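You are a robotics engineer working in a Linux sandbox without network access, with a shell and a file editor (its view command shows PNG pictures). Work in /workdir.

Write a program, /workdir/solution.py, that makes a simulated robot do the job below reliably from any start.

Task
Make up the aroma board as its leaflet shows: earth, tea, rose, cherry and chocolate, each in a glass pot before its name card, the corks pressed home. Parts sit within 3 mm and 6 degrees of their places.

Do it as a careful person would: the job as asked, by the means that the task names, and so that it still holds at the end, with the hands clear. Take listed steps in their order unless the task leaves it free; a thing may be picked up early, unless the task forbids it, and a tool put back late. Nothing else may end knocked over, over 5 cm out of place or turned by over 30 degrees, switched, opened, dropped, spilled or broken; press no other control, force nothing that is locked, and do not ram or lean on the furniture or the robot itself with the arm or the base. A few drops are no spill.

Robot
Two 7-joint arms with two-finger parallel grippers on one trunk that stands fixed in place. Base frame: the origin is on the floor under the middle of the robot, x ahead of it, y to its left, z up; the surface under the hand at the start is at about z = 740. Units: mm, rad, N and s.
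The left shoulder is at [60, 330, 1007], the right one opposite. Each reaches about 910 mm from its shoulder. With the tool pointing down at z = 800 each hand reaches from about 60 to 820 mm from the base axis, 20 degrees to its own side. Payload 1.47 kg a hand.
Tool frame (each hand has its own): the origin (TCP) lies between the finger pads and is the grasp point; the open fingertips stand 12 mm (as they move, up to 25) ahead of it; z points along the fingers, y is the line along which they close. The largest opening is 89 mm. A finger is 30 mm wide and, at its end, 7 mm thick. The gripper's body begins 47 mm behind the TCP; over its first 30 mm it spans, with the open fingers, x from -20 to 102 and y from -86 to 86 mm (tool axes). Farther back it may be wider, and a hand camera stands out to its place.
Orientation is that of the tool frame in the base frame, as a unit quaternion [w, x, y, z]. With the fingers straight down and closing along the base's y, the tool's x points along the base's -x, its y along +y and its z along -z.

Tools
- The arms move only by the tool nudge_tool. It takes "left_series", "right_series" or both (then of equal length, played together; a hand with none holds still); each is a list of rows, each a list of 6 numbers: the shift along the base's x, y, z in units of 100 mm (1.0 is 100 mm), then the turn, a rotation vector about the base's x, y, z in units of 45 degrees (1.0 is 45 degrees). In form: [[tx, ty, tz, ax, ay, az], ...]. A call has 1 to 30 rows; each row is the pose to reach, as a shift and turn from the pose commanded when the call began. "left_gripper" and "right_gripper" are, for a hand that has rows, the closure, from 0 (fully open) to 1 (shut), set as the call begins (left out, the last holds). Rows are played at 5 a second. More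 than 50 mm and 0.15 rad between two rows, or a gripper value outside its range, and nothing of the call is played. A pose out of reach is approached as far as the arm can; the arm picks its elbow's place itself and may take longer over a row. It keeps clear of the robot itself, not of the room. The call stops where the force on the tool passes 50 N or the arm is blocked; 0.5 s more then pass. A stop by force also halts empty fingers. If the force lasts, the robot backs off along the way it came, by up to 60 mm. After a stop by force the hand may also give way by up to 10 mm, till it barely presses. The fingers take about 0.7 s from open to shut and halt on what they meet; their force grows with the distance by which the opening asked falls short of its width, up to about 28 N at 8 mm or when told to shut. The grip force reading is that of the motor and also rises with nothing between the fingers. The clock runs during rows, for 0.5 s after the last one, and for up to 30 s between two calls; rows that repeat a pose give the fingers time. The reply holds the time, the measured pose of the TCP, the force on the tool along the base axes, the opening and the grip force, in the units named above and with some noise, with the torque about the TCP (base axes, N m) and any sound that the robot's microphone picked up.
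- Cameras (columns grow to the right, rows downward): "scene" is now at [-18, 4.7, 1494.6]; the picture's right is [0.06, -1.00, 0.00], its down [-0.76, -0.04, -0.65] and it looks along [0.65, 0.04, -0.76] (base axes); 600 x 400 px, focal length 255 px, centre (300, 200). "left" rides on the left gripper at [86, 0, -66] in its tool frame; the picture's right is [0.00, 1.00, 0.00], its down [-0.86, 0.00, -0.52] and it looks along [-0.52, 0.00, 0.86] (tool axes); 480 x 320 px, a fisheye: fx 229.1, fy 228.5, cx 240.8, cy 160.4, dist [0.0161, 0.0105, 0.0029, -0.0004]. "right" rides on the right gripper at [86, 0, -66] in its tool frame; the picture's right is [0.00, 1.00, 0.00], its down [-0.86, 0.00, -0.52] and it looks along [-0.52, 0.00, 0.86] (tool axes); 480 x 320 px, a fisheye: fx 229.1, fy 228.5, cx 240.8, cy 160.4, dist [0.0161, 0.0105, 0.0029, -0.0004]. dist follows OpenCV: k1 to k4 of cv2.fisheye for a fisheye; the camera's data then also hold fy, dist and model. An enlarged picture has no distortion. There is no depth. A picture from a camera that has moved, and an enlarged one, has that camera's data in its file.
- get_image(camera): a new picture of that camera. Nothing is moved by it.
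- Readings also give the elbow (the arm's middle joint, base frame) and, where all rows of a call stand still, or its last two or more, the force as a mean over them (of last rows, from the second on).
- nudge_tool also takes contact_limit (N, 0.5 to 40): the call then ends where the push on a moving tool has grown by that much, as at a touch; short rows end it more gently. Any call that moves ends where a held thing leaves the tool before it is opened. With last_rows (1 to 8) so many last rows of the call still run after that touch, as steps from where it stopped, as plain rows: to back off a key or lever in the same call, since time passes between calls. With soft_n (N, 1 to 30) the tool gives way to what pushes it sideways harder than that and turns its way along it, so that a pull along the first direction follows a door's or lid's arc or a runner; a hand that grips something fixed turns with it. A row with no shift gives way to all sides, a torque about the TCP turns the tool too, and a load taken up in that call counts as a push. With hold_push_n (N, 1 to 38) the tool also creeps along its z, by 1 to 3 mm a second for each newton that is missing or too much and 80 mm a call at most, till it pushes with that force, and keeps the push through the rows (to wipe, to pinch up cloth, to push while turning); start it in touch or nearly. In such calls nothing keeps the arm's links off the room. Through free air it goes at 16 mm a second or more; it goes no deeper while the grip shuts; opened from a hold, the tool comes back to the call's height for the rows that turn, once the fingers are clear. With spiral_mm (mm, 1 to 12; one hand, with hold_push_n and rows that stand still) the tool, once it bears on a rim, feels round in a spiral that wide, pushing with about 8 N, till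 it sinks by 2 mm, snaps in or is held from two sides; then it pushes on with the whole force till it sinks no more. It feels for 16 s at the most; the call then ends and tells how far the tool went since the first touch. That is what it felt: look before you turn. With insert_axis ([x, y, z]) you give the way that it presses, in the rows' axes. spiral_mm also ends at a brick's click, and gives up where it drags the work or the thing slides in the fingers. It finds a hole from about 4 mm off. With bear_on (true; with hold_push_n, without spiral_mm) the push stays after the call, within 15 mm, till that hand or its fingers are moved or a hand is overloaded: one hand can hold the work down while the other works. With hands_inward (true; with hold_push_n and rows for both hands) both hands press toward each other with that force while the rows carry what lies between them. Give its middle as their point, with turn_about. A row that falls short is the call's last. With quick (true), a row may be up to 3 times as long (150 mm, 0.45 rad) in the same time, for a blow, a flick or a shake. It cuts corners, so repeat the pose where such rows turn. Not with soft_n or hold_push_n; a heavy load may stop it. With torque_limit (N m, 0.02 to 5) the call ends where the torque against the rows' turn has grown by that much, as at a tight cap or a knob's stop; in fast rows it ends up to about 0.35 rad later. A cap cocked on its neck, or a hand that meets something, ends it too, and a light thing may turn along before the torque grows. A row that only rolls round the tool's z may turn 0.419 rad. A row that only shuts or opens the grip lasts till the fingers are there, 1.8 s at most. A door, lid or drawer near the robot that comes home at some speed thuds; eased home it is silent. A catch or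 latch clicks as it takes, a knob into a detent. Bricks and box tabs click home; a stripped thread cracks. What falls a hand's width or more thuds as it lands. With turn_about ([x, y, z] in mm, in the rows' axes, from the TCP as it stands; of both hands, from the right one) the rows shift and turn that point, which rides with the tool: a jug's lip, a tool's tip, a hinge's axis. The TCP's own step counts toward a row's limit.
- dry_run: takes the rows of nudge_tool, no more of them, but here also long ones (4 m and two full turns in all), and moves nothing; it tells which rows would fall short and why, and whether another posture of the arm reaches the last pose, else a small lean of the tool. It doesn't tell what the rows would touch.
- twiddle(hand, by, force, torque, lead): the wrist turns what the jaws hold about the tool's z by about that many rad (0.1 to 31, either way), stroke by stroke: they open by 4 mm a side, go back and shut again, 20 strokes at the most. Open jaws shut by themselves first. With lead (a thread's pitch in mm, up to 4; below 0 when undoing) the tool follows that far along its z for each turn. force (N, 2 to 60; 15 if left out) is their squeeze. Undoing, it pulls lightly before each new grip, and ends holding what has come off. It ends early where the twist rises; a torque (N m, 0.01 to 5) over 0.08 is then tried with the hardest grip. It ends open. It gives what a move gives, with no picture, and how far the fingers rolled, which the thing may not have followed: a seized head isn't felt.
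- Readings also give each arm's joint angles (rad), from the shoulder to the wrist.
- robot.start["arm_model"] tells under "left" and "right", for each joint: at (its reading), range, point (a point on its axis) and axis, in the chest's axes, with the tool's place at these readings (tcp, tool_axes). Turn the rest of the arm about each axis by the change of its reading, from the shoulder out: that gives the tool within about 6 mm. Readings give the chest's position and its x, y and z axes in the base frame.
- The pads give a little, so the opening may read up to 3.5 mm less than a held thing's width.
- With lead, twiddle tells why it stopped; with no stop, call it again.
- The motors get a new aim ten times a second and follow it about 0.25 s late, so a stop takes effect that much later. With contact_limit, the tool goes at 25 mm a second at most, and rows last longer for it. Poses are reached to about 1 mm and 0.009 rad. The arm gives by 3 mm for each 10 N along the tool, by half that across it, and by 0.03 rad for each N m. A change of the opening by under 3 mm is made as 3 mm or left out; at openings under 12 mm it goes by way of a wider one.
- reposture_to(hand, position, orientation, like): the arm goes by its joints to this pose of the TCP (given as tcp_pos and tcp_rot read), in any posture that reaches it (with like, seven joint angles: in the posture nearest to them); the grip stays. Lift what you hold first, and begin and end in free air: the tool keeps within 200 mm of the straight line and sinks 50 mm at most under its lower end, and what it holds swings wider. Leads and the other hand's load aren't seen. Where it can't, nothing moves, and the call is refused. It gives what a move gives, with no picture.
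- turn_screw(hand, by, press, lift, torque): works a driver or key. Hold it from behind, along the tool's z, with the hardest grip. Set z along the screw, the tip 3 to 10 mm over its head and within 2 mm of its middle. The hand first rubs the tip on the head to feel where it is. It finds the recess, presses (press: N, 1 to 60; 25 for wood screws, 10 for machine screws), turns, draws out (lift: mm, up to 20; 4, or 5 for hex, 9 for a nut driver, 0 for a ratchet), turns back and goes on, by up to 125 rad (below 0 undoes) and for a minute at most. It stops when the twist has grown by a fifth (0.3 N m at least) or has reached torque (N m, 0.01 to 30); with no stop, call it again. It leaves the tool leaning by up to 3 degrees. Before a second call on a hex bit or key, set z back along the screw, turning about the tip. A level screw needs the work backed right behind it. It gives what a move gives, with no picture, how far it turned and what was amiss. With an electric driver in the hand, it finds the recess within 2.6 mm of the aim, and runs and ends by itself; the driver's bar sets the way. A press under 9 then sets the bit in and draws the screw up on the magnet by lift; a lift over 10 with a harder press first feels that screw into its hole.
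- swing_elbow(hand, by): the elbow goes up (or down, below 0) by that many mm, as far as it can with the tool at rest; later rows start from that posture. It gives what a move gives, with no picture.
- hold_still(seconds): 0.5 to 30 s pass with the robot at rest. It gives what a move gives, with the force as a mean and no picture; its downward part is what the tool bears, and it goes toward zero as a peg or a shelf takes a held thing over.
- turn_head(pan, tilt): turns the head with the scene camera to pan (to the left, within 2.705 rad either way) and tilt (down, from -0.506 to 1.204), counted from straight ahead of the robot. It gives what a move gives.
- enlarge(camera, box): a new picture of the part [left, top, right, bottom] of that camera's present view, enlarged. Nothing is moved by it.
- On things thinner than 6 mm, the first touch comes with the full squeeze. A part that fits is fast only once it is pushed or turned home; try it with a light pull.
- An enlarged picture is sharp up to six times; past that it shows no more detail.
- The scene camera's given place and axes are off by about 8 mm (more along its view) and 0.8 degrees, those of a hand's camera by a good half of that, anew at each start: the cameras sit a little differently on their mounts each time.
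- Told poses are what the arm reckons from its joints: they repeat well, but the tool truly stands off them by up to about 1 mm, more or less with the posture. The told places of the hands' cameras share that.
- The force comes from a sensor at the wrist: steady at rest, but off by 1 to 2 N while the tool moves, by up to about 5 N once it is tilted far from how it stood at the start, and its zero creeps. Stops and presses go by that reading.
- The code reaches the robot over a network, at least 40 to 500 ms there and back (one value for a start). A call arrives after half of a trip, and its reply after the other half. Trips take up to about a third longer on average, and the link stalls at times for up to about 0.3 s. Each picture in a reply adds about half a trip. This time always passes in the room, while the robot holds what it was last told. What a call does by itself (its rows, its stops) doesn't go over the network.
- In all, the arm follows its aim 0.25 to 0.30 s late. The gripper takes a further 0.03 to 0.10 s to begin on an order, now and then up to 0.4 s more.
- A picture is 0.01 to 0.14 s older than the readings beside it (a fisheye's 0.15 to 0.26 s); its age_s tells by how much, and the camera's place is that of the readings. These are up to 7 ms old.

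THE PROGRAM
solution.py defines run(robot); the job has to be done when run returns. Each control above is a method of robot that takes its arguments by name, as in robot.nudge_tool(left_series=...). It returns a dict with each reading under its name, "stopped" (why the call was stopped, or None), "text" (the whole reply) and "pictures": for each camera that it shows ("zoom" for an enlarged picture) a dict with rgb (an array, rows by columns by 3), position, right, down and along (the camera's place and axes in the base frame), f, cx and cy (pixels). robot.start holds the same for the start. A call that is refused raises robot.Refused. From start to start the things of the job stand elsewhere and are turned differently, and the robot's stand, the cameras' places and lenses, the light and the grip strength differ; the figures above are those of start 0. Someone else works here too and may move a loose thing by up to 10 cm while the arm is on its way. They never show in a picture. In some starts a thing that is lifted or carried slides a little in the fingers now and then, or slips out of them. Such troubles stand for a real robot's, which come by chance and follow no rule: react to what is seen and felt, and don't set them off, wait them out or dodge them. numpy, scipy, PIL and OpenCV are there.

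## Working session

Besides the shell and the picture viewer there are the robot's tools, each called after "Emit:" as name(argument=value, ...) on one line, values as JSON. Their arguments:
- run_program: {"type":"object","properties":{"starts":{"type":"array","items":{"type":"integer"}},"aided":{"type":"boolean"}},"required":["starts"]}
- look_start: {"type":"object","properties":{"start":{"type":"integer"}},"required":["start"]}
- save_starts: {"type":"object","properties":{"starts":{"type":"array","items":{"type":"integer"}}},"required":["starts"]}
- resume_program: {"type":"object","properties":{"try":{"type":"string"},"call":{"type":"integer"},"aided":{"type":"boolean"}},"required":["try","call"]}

Start 0 reads:
time_s: 0.0
left_tcp_pos: [403.4, 350.2, 1041.4]
left_tcp_rot: [0.001, 0.0, 1.0, -0.001]
left_wrist_force: [0.0, 0.0, 0.0]
left_wrist_torque: [0.0, 0.0, 0.0]
left_gripper_width: 88.8
left_grasp_force: 0.1
left_joint angles: [-1.084, -0.702, 0.754, 2.241, 0.464, 1.464, 2.627]
left_elbow: [16.9, 171.9, 1255.1]
right_tcp_pos: [389.9, -40.5, 1092.0]
right_tcp_rot: [0.0, 0.0, 1.0, -0.001]
right_wrist_force: [0.0, 0.0, 0.0]
right_wrist_torque: [0.0, 0.0, 0.0]
right_gripper_width: 88.8
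right_grasp_force: 0.1
right_joint angles: [0.654, -0.133, 0.061, 1.827, 0.007, 1.447, -2.428]
right_elbow: [68.9, -318.9, 1303.9]
chest position: [0.1, 0.2, 1007.0]
chest axes: [[1.0, 0.0004, 0.0], [-0.0004, 1.0, 0.0], [0.0, 0.0, 1.0]]
head pan, tilt: [0.056, 0.866]
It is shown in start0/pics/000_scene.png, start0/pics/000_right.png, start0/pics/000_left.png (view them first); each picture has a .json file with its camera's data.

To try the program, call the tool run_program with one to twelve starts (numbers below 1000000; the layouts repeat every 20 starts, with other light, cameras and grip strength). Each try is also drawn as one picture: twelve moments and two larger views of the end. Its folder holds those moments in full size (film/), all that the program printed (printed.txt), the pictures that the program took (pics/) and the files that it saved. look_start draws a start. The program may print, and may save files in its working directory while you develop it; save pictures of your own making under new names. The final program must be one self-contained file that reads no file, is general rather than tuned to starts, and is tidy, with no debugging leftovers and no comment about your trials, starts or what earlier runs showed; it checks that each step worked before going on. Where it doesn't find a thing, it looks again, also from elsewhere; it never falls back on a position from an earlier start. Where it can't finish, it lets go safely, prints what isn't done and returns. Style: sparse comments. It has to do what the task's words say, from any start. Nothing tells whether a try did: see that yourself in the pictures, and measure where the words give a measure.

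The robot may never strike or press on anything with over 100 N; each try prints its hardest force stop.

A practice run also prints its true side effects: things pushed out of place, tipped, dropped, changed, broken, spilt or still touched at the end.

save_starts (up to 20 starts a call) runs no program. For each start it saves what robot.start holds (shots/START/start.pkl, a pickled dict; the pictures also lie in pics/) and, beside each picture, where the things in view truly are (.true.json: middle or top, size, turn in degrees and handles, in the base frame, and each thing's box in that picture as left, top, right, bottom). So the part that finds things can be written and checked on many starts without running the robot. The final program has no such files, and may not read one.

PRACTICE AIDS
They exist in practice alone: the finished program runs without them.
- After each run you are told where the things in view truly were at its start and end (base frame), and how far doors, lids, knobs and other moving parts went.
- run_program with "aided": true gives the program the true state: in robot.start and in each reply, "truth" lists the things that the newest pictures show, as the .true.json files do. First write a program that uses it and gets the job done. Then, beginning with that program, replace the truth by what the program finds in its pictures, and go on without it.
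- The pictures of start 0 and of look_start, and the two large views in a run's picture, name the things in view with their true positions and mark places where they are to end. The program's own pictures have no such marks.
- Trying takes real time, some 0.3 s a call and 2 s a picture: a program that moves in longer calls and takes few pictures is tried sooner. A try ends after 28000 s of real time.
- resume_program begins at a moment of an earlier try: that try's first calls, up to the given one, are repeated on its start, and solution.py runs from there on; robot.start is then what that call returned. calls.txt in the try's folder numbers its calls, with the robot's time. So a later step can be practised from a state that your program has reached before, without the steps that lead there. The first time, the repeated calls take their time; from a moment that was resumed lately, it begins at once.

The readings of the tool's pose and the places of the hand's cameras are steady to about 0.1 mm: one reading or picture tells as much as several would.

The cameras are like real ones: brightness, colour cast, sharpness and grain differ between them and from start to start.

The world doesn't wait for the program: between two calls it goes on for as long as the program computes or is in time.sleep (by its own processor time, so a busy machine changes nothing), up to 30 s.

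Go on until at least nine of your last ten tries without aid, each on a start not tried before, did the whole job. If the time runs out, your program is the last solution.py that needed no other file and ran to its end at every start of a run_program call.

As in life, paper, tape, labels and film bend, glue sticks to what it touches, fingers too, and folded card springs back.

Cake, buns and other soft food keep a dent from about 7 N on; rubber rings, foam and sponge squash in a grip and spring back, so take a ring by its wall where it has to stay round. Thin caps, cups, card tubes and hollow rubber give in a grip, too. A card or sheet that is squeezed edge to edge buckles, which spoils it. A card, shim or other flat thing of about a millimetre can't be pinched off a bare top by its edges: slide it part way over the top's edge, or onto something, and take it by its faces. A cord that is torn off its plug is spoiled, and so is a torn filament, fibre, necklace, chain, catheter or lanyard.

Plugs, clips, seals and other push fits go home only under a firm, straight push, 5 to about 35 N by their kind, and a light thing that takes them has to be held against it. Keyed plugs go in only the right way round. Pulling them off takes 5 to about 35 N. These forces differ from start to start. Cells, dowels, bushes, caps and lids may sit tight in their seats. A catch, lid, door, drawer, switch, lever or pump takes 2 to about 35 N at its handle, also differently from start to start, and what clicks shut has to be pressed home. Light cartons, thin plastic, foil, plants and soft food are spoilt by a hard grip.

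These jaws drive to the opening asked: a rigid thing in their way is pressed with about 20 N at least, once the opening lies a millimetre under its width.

```bash
cd /workdir; ls -la . start0 start0/pics; cat start0/pics/*.json; nproc; python -c "import cv2, scipy, numpy; print(cv2.__version__, scipy.__version__, numpy.__version__)"
```

```text
.:
total 16
drwxr-xr-x  4 agent agent 4096 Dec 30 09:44 .
drwxr-xr-x 22 root  root  4096 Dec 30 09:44 ..
drwxr-xr-x  2 agent agent 4096 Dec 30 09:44 pics
drwxr-xr-x  3 agent agent 4096 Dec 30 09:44 start0

start0:
total 12
drwxr-xr-x 3 agent agent 4096 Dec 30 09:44 .
drwxr-xr-x 4 agent agent 4096 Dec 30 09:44 ..
drwxr-xr-x 2 agent agent 4096 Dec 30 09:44 pics

start0/pics:
total 796
drwxr-xr-x 2 agent agent   4096 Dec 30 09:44 .
drwxr-xr-x 3 agent agent   4096 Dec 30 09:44 ..
-rw-r--r-- 1 agent agent    267 Jan  1  1970 000_left.json
-rw-r--r-- 1 agent agent 242453 Jan  1  1970 000_left.png
-rw-r--r-- 1 agent agent    270 Jan  1  1970 000_right.json
-rw-r--r-- 1 agent agent 218953 Jan  1  1970 000_right.png
-rw-r--r-- 1 agent agent    193 Jan  1  1970 000_scene.json
-rw-r--r-- 1 agent agent 324303 Jan  1  1970 000_scene.png
{"position": [317.6, 350.3, 1107.4], "right": [-0.0009, 1.0, -0.0022], "down": [0.8541, 0.0019, 0.52], "along": [0.52, -0.0015, -0.8541], "f": 229.1, "cx": 240.8, "cy": 160.4, "fy": 228.5, "dist": [0.0161, 0.0105, 0.0029, -0.0004], "model": "fisheye", "age_s": 0.219}{"position": [302.4, -40.4, 1158.2], "right": [-0.0002, 1.0, -0.0016], "down": [0.8552, 0.001, 0.5184], "along": [0.5184, -0.0012, -0.8552], "f": 229.1, "cx": 240.8, "cy": 160.4, "fy": 228.5, "dist": [0.0161, 0.0105, 0.0029, -0.0004], "model": "fisheye", "age_s": 0.218}{"position": [-18.0, 4.7, 1494.6], "right": [0.0569, -0.9984, 0.0], "down": [-0.7608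, -0.0434, -0.6475], "along": [0.6465, 0.0369, -0.762], "f": 254.9, "cx": 300.0, "cy": 200.0, "age_s": 0.055}2
4.12.0 1.16.1 2.3.5
```

View /workdir/start0/pics/000_scene.png

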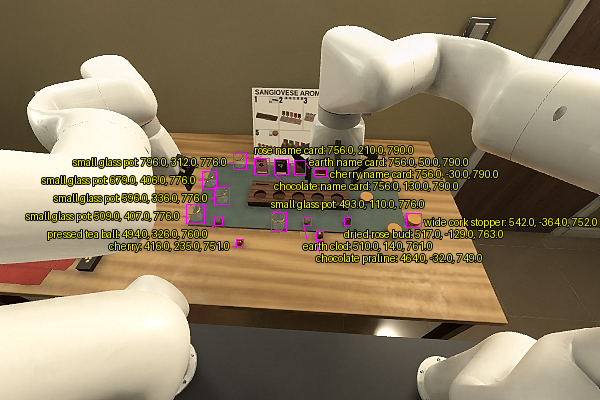

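View /workdir/start0/pics/000_right.png

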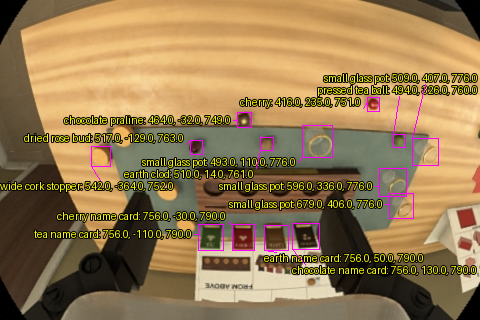

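View /workdir/start0/pics/000_left.png

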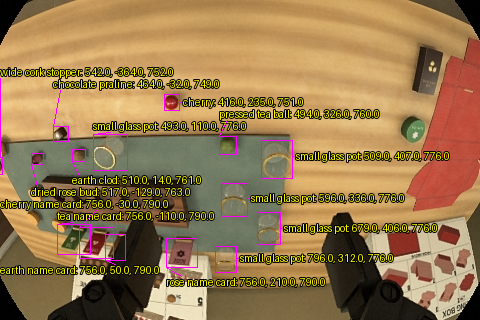

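Emit:
save_starts(starts=[0,1,2,3,4,5,6,7,8,9,10,11,12,13,14,15,16,17,18,19])

```text
shots/0: start.pkl, pics/000_scene.true.json, pics/000_right.true.json, pics/000_left.true.json
shots/1: start.pkl, pics/000_scene.true.json, pics/000_right.true.json, pics/000_left.true.json
shots/2: start.pkl, pics/000_scene.true.json, pics/000_right.true.json, pics/000_left.true.json
shots/3: start.pkl, pics/000_scene.true.json, pics/000_right.true.json, pics/000_left.true.json
shots/4: start.pkl, pics/000_scene.true.json, pics/000_right.true.json, pics/000_left.true.json
shots/5: start.pkl, pics/000_scene.true.json, pics/000_right.true.json, pics/000_left.true.json
shots/6: start.pkl, pics/000_scene.true.json, pics/000_right.true.json, pics/000_left.true.json
shots/7: start.pkl, pics/000_scene.true.json, pics/000_right.true.json, pics/000_left.true.json
shots/8: start.pkl, pics/000_scene.true.json, pics/000_right.true.json, pics/000_left.true.json
shots/9: start.pkl, pics/000_scene.true.json, pics/000_right.true.json, pics/000_left.true.json
shots/10: start.pkl, pics/000_scene.true.json, pics/000_right.true.json, pics/000_left.true.json
shots/11: start.pkl, pics/000_scene.true.json, pics/000_right.true.json, pics/000_left.true.json
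shots/12: start.pkl, pics/000_scene.true.json, pics/000_right.true.json, pics/000_left.true.json
shots/13: start.pkl, pics/000_scene.true.json, pics/000_right.true.json, pics/000_left.true.json
shots/14: start.pkl, pics/000_scene.true.json, pics/000_right.true.json, pics/000_left.true.json
shots/15: start.pkl, pics/000_scene.true.json, pics/000_right.true.json, pics/000_left.true.json
shots/16: start.pkl, pics/000_scene.true.json, pics/000_right.true.json, pics/000_left.true.json
shots/17: start.pkl, pics/000_scene.true.json, pics/000_right.true.json, pics/000_left.true.json
shots/18: start.pkl, pics/000_scene.true.json, pics/000_right.true.json, pics/000_left.true.json
shots/19: start.pkl, pics/000_scene.true.json, pics/000_right.true.json, pics/000_left.true.json
```

Emit:
look_start(start=1)

```text
time_s: 0.0
left_tcp_pos: [409.3, 215.7, 1068.8]
left_tcp_rot: [0.0, 0.0, 1.0, 0.0]
left_wrist_force: [0.0, 0.0, 0.0]
left_wrist_torque: [0.0, 0.0, 0.0]
left_gripper_width: 88.9
left_grasp_force: 0.0
left_joint angles: [1.236, -0.534, -0.703, 2.108, -0.337, 1.464, -2.499]
left_elbow: [54.0, 449.0, 1279.9]
right_tcp_pos: [428.7, -174.4, 1035.2]
right_tcp_rot: [0.0, 0.0, 1.0, 0.0]
right_wrist_force: [0.0, 0.0, 0.0]
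right_wrist_torque: [0.0, 0.0, 0.0]
right_gripper_width: 88.9
right_grasp_force: 0.1
right_joint angles: [1.152, -0.344, -0.649, 2.115, -0.213, 1.311, -2.553]
right_elbow: [65.1, -396.9, 1297.1]
chest position: [0.1, -0.0, 1006.9]
chest axes: [[1.0, 0.0004, 0.0], [-0.0004, 1.0, 0.0], [0.0, 0.0, 1.0]]
head pan, tilt: [0.065, 0.869]
pictures: runs/002_start1/pics/000_scene.png, runs/002_start1/pics/000_right.png, runs/002_start1/pics/000_left.png
```

```bash
cd /workdir; ls shots/0 shots/0/pics; cat shots/0/pics/000_scene.true.json; echo; cat shots/0/pics/000_right.true.json; echo; python -c "
import pickle
d=pickle.load(open('shots/0/start.pkl','rb'))
for k,v in d.items():
    if k=='pictures':
        for c,p in v.items(): print(c,{a:(b if a!='rgb' else b.shape) for a,b in p.items()})
    else: print(k, repr(v))
"
```

```text
shots/0:
pics
start.pkl

shots/0/pics:
000_left.json
000_left.png
000_left.true.json
000_right.json
000_right.png
000_right.true.json
000_scene.json
000_scene.png
000_scene.true.json
{"time_s": 0.0, "things": [{"name": "small glass pot", "centre": [493.0, 110.0, 776.0], "size": [46.0, 46.0, 52.0], "yaw": -105.0, "tilt": 0, "foot_top_z": [750.0, 802.0], "box": [271, 212, 286, 231]}, {"name": "earth clod", "centre": [510.0, 14.0, 761.0], "size": [26.0, 25.0, 23.0], "yaw": -58.0, "tilt": 0, "foot_top_z": [750.0, 773.0], "box": [303, 217, 311, 225]}, {"name": "earth name card", "centre": [756.0, 50.0, 790.0], "size": [50.0, 5.0, 80.0], "yaw": -90.0, "tilt": 0, "foot_top_z": [750.0, 830.0], "box": [294, 160, 305, 175]}, {"name": "small glass pot", "centre": [596.0, 336.0, 776.0], "size": [46.0, 46.0, 52.0], "yaw": 120.0, "tilt": 0, "foot_top_z": [750.0, 802.0], "box": [214, 187, 229, 204]}, {"name": "pressed tea ball", "centre": [494.0, 326.0, 760.0],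 "size": [27.0, 26.0, 21.0], "yaw": 100.0, "tilt": 0, "foot_top_z": [750.0, 771.0], "box": [214, 217, 222, 225]}, {"name": "tea name card", "centre": [756.0, -110.0, 790.0], "size": [50.0, 5.0, 80.0], "yaw": -90.0, "tilt": 0, "foot_top_z": [750.0, 830.0]}, {"name": "small glass pot", "centre": [679.0, 406.0, 776.0], "size": [46.0, 46.0, 52.0], "yaw": -26.0, "tilt": 0, "foot_top_z": [750.0, 802.0], "box": [202, 171, 216, 188]}, {"name": "dried rose bud", "centre": [517.0, -129.0, 763.0], "size": [24.0, 23.0, 27.0], "yaw": 127.0, "tilt": 0, "foot_top_z": [750.0, 777.0], "box": [344, 217, 351, 225]}, {"name": "rose name card", "centre": [756.0, 210.0, 790.0], "size": [50.0, 5.0, 80.0], "yaw": -90.0, "tilt": 0, "foot_top_z": [750.0, 830.0], "box": [254, 158, 269, 174]}, {"name": "small glass pot", "centre": [796.0, 312.0, 776.0], "size": [46.0, 46.0, 52.0], "yaw": 30.0, "tilt": 0, "foot_top_z": [750.0, 802.0], "box": [233, 153, 246, 169]}, {"name": "cherry", "centre": [416.0, 235.0, 751.0], "size": [24.0, 23.0, 22.0], "yaw": -69.0, "tilt": 102, "foot_top_z": [734.0, 768.0], "box": [236, 239, 243, 246]}, {"name": "cherry name card", "centre": [756.0, -30.0, 790.0], "size": [50.0, 5.0, 80.0], "yaw": -90.0, "tilt": 0, "foot_top_z": [750.0, 830.0], "box": [314, 169, 326, 176]}, {"name": "small glass pot", "centre": [509.0, 407.0, 776.0], "size": [46.0, 46.0, 52.0], "yaw": -73.0, "tilt": 0, "foot_top_z": [750.0, 802.0], "box": [186, 204, 204, 223]}, {"name": "chocolate praline", "centre": [464.0, -32.0, 749.0], "size": [24.0, 23.0, 19.0], "yaw": -158.0, "tilt": 0, "foot_top_z": [740.0, 759.0], "box": [316, 231, 323, 240]}, {"name": "chocolate name card", "centre": [756.0, 130.0, 790.0], "size": [50.0, 5.0, 80.0], "yaw": -90.0, "tilt": 0, "foot_top_z": [750.0, 830.0], "box": [274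, 159, 288, 174]}, {"name": "wide cork stopper", "centre": [542.0, -364.0, 752.0], "size": [47.0, 47.0, 24.0], "yaw": 158.0, "tilt": 0, "foot_top_z": [740.0, 764.0], "box": [406, 213, 421, 227]}]}
{"time_s": 0.0, "things": [{"name": "small glass pot", "centre": [493.0, 110.0, 776.0], "size": [46.0, 46.0, 52.0], "yaw": -105.0, "tilt": 0, "foot_top_z": [750.0, 802.0], "box": [302, 125, 332, 157]}, {"name": "earth clod", "centre": [510.0, 14.0, 761.0], "size": [26.0, 25.0, 23.0], "yaw": -58.0, "tilt": 0, "foot_top_z": [750.0, 773.0], "box": [260, 137, 273, 150]}, {"name": "earth name card", "centre": [756.0, 50.0, 790.0], "size": [50.0, 5.0, 80.0], "yaw": -90.0, "tilt": 0, "foot_top_z": [750.0, 830.0], "box": [264, 225, 288, 250]}, {"name": "small glass pot", "centre": [596.0, 336.0, 776.0], "size": [46.0, 46.0, 52.0], "yaw": 120.0, "tilt": 0, "foot_top_z": [750.0, 802.0], "box": [379, 168, 406, 196]}, {"name": "pressed tea ball", "centre": [494.0, 326.0, 760.0], "size": [27.0, 26.0, 21.0], "yaw": 100.0, "tilt": 0, "foot_top_z": [750.0, 771.0], "box": [393, 134, 405, 147]}, {"name": "tea name card", "centre": [756.0, -110.0, 790.0], "size": [50.0, 5.0, 80.0], "yaw": -90.0, "tilt": 0, "foot_top_z": [750.0, 830.0], "box": [198, 224, 223, 250]}, {"name": "small glass pot", "centre": [679.0, 406.0, 776.0], "size": [46.0, 46.0, 52.0], "yaw": -26.0, "tilt": 0, "foot_top_z": [750.0, 802.0], "box": [389, 193, 413, 218]}, {"name": "dried rose bud", "centre": [517.0, -129.0, 763.0], "size": [24.0, 23.0, 27.0], "yaw": 127.0, "tilt": 0, "foot_top_z": [750.0, 777.0], "box": [190, 140, 202, 154]}, {"name": "rose name card", "centre": [756.0, 210.0, 790.0], "size": [50.0, 5.0, 80.0], "yaw": -90.0, "tilt": 0, "foot_top_z": [750.0, 830.0]}, {"name": "small glass pot", "centre": [796.0, 312.0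, 776.0], "size": [46.0, 46.0, 52.0], "yaw": 30.0, "tilt": 0, "foot_top_z": [750.0, 802.0]}, {"name": "cherry", "centre": [416.0, 235.0, 751.0], "size": [24.0, 23.0, 22.0], "yaw": -69.0, "tilt": 102, "foot_top_z": [734.0, 768.0], "box": [367, 97, 379, 111]}, {"name": "cherry name card", "centre": [756.0, -30.0, 790.0], "size": [50.0, 5.0, 80.0], "yaw": -90.0, "tilt": 0, "foot_top_z": [750.0, 830.0], "box": [232, 224, 254, 250]}, {"name": "small glass pot", "centre": [509.0, 407.0, 776.0], "size": [46.0, 46.0, 52.0], "yaw": -73.0, "tilt": 0, "foot_top_z": [750.0, 802.0], "box": [412, 138, 438, 165]}, {"name": "chocolate praline", "centre": [464.0, -32.0, 749.0], "size": [24.0, 23.0, 19.0], "yaw": -158.0, "tilt": 0, "foot_top_z": [740.0, 759.0], "box": [237, 112, 251, 127]}, {"name": "chocolate name card", "centre": [756.0, 130.0, 790.0], "size": [50.0, 5.0, 80.0], "yaw": -90.0, "tilt": 0, "foot_top_z": [750.0, 830.0], "box": [292, 223, 319, 249]}, {"name": "wide cork stopper", "centre": [542.0, -364.0, 752.0], "size": [47.0, 47.0, 24.0], "yaw": 158.0, "tilt": 0, "foot_top_z": [740.0, 764.0], "box": [91, 146, 110, 166]}]}
stopped None
text 'time_s: 0.0\nleft_tcp_pos: [403.4, 350.2, 1041.4]\nleft_tcp_rot: [0.001, 0.0, 1.0, -0.001]\nleft_wrist_force: [0.0, 0.0, 0.0]\nleft_wrist_torque: [0.0, 0.0, 0.0]\nleft_gripper_width: 88.8\nleft_grasp_force: 0.1\nleft_joint angles: [-1.084, -0.702, 0.754, 2.241, 0.464, 1.464, 2.627]\nleft_elbow: [16.9, 171.9, 1255.1]\nright_tcp_pos: [389.9, -40.5, 1092.0]\nright_tcp_rot: [0.0, 0.0, 1.0, -0.001]\nright_wrist_force: [0.0, 0.0, 0.0]\nright_wrist_torque: [0.0, 0.0, 0.0]\nright_gripper_width: 88.8\nright_grasp_force: 0.1\nright_joint angles: [0.654, -0.133, 0.061, 1.827, 0.007, 1.447, -2.428]\nright_elbow: [68.9, -318.9, 1303.9]\nchest position: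 [0.1, 0.2, 1007.0]\nchest axes: [[1.0, 0.0004, 0.0], [-0.0004, 1.0, 0.0], [0.0, 0.0, 1.0]]\nhead pan, tilt: [0.056, 0.866]'
time_s 0.0
left_tcp_pos [403.4, 350.2, 1041.4]
left_tcp_rot [0.001, 0.0, 1.0, -0.001]
left_wrist_force [0.0, 0.0, 0.0]
left_wrist_torque [0.0, 0.0, 0.0]
left_gripper_width 88.8
left_grasp_force 0.1
left_joint angles [-1.084, -0.702, 0.754, 2.241, 0.464, 1.464, 2.627]
left_elbow [16.9, 171.9, 1255.1]
right_tcp_pos [389.9, -40.5, 1092.0]
right_tcp_rot [0.0, 0.0, 1.0, -0.001]
right_wrist_force [0.0, 0.0, 0.0]
right_wrist_torque [0.0, 0.0, 0.0]
right_gripper_width 88.8
right_grasp_force 0.1
right_joint angles [0.654, -0.133, 0.061, 1.827, 0.007, 1.447, -2.428]
right_elbow [68.9, -318.9, 1303.9]
chest position [0.1, 0.2, 1007.0]
chest axes [[1.0, 0.0004, 0.0], [-0.0004, 1.0, 0.0], [0.0, 0.0, 1.0]]
head pan, tilt [0.056, 0.866]
scene {'position': array([ -18. ,    4.7, 1494.6]), 'right': array([ 0.0569, -0.9984,  0.    ]), 'down': array([-0.7608, -0.0434, -0.6475]), 'along': array([ 0.6465,  0.0369, -0.762 ]), 'f': 254.9, 'cx': 300.0, 'cy': 200.0, 'age_s': 0.055, 'rgb': (400, 600, 3)}
right {'position': array([ 302.4,  -40.4, 1158.2]), 'right': array([-2.0e-04,  1.0e+00, -1.6e-03]), 'down': array([0.8552, 0.001 , 0.5184]), 'along': array([ 0.5184, -0.0012, -0.8552]), 'f': 229.1, 'cx': 240.8, 'cy': 160.4, 'fy': 228.5, 'dist': array([ 0.0161,  0.0105,  0.0029, -0.0004]), 'model': 'fisheye', 'age_s': 0.218, 'rgb': (320, 480, 3)}
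left {'position': array([ 317.6,  350.3, 1107.4]), 'right': array([-9.0e-04,  1.0e+00, -2.2e-03]), 'down': array([0.8541, 0.0019, 0.52  ]), 'along': array([ 0.52  , -0.0015, -0.8541]), 'f': 229.1, 'cx': 240.8, 'cy': 160.4, 'fy': 228.5, 'dist': array([ 0.0161,  0.0105,  0.0029, -0.0004]), 'model': 'fisheye', 'age_s': 0.219, 'rgb': (320, 480, 3)}
arm_model {'left': {'at': [-1.08385, -0.70215, 0.75363, 2.24188, 0.46356, 1.46363, 2.62655], 'range': [[-3.05433, 3.05433], [-2.02458, 2.05949], [-3.05433, 3.05433], [-0.05236, 3.15905], [-3.05433, 3.05433], [-1.65806, 3.10669], [-3.05433, 3.05433]], 'point': [[60.0, 330.0, 0.0], [60.0, 330.0, 0.0], [-28.5, 162.8, 223.7], [16.9, 171.8, 248.4], [336.7, 313.1, 281.2], [336.7, 313.1, 281.2], [403.1, 350.3, 184.3]], 'axis': [[0.0, 0.0, -1.0], [-0.8838, 0.4679, 0.0], [0.3022, 0.5708, -0.7635], [-0.4, 0.8029, 0.4419], [-0.8656, -0.4895, 0.1058], [-0.4925, 0.8703, -0.0031], [-0.0025, 0.0021, 1.0]], 'slides': [False, False, False, False, False, False, False], 'tcp': [403.4, 350.0, 34.5], 'tool_axes': [[-1.0, 0.0001, -0.0025], [0.0001, 1.0, -0.0021], [0.0025, -0.0021, -1.0]]}, 'right': {'at': [0.65485, -0.13265, 0.06039, 1.82736, 0.00698, 1.4467, -2.42723], 'range': [[-3.05433, 3.05433], [-2.02458, 2.05949], [-3.05433, 3.05433], [-0.05236, 3.15905], [-3.05433, 3.05433], [-1.65806, 3.10669], [-3.05433, 3.05433]], 'point': [[60.0, -330.0, 0.0], [60.0, -330.0, 0.0], [29.3, -353.6, 290.4], [68.5, -319.4, 297.4], [332.3, -90.2, 331.8], [332.3, -90.2, 331.8], [389.8, -40.5, 234.8]], 'axis': [[0.0, 0.0, 1.0], [-0.6091, 0.7931, 0.0], [-0.1048, -0.0805, 0.9912], [-0.6555, 0.7552, -0.008], [0.75, 0.6497, -0.1238], [-0.6548, 0.7558, -0.0011], [0.0006, -0.0009, -1.0]], 'slides': [False, False, False, False, False, False, False], 'tcp': [389.9, -40.6,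 85.0], 'tool_axes': [[-1.0, 0.0005, -0.0006], [0.0005, 1.0, -0.0009], [0.0006, -0.0009, -1.0]]}}
```

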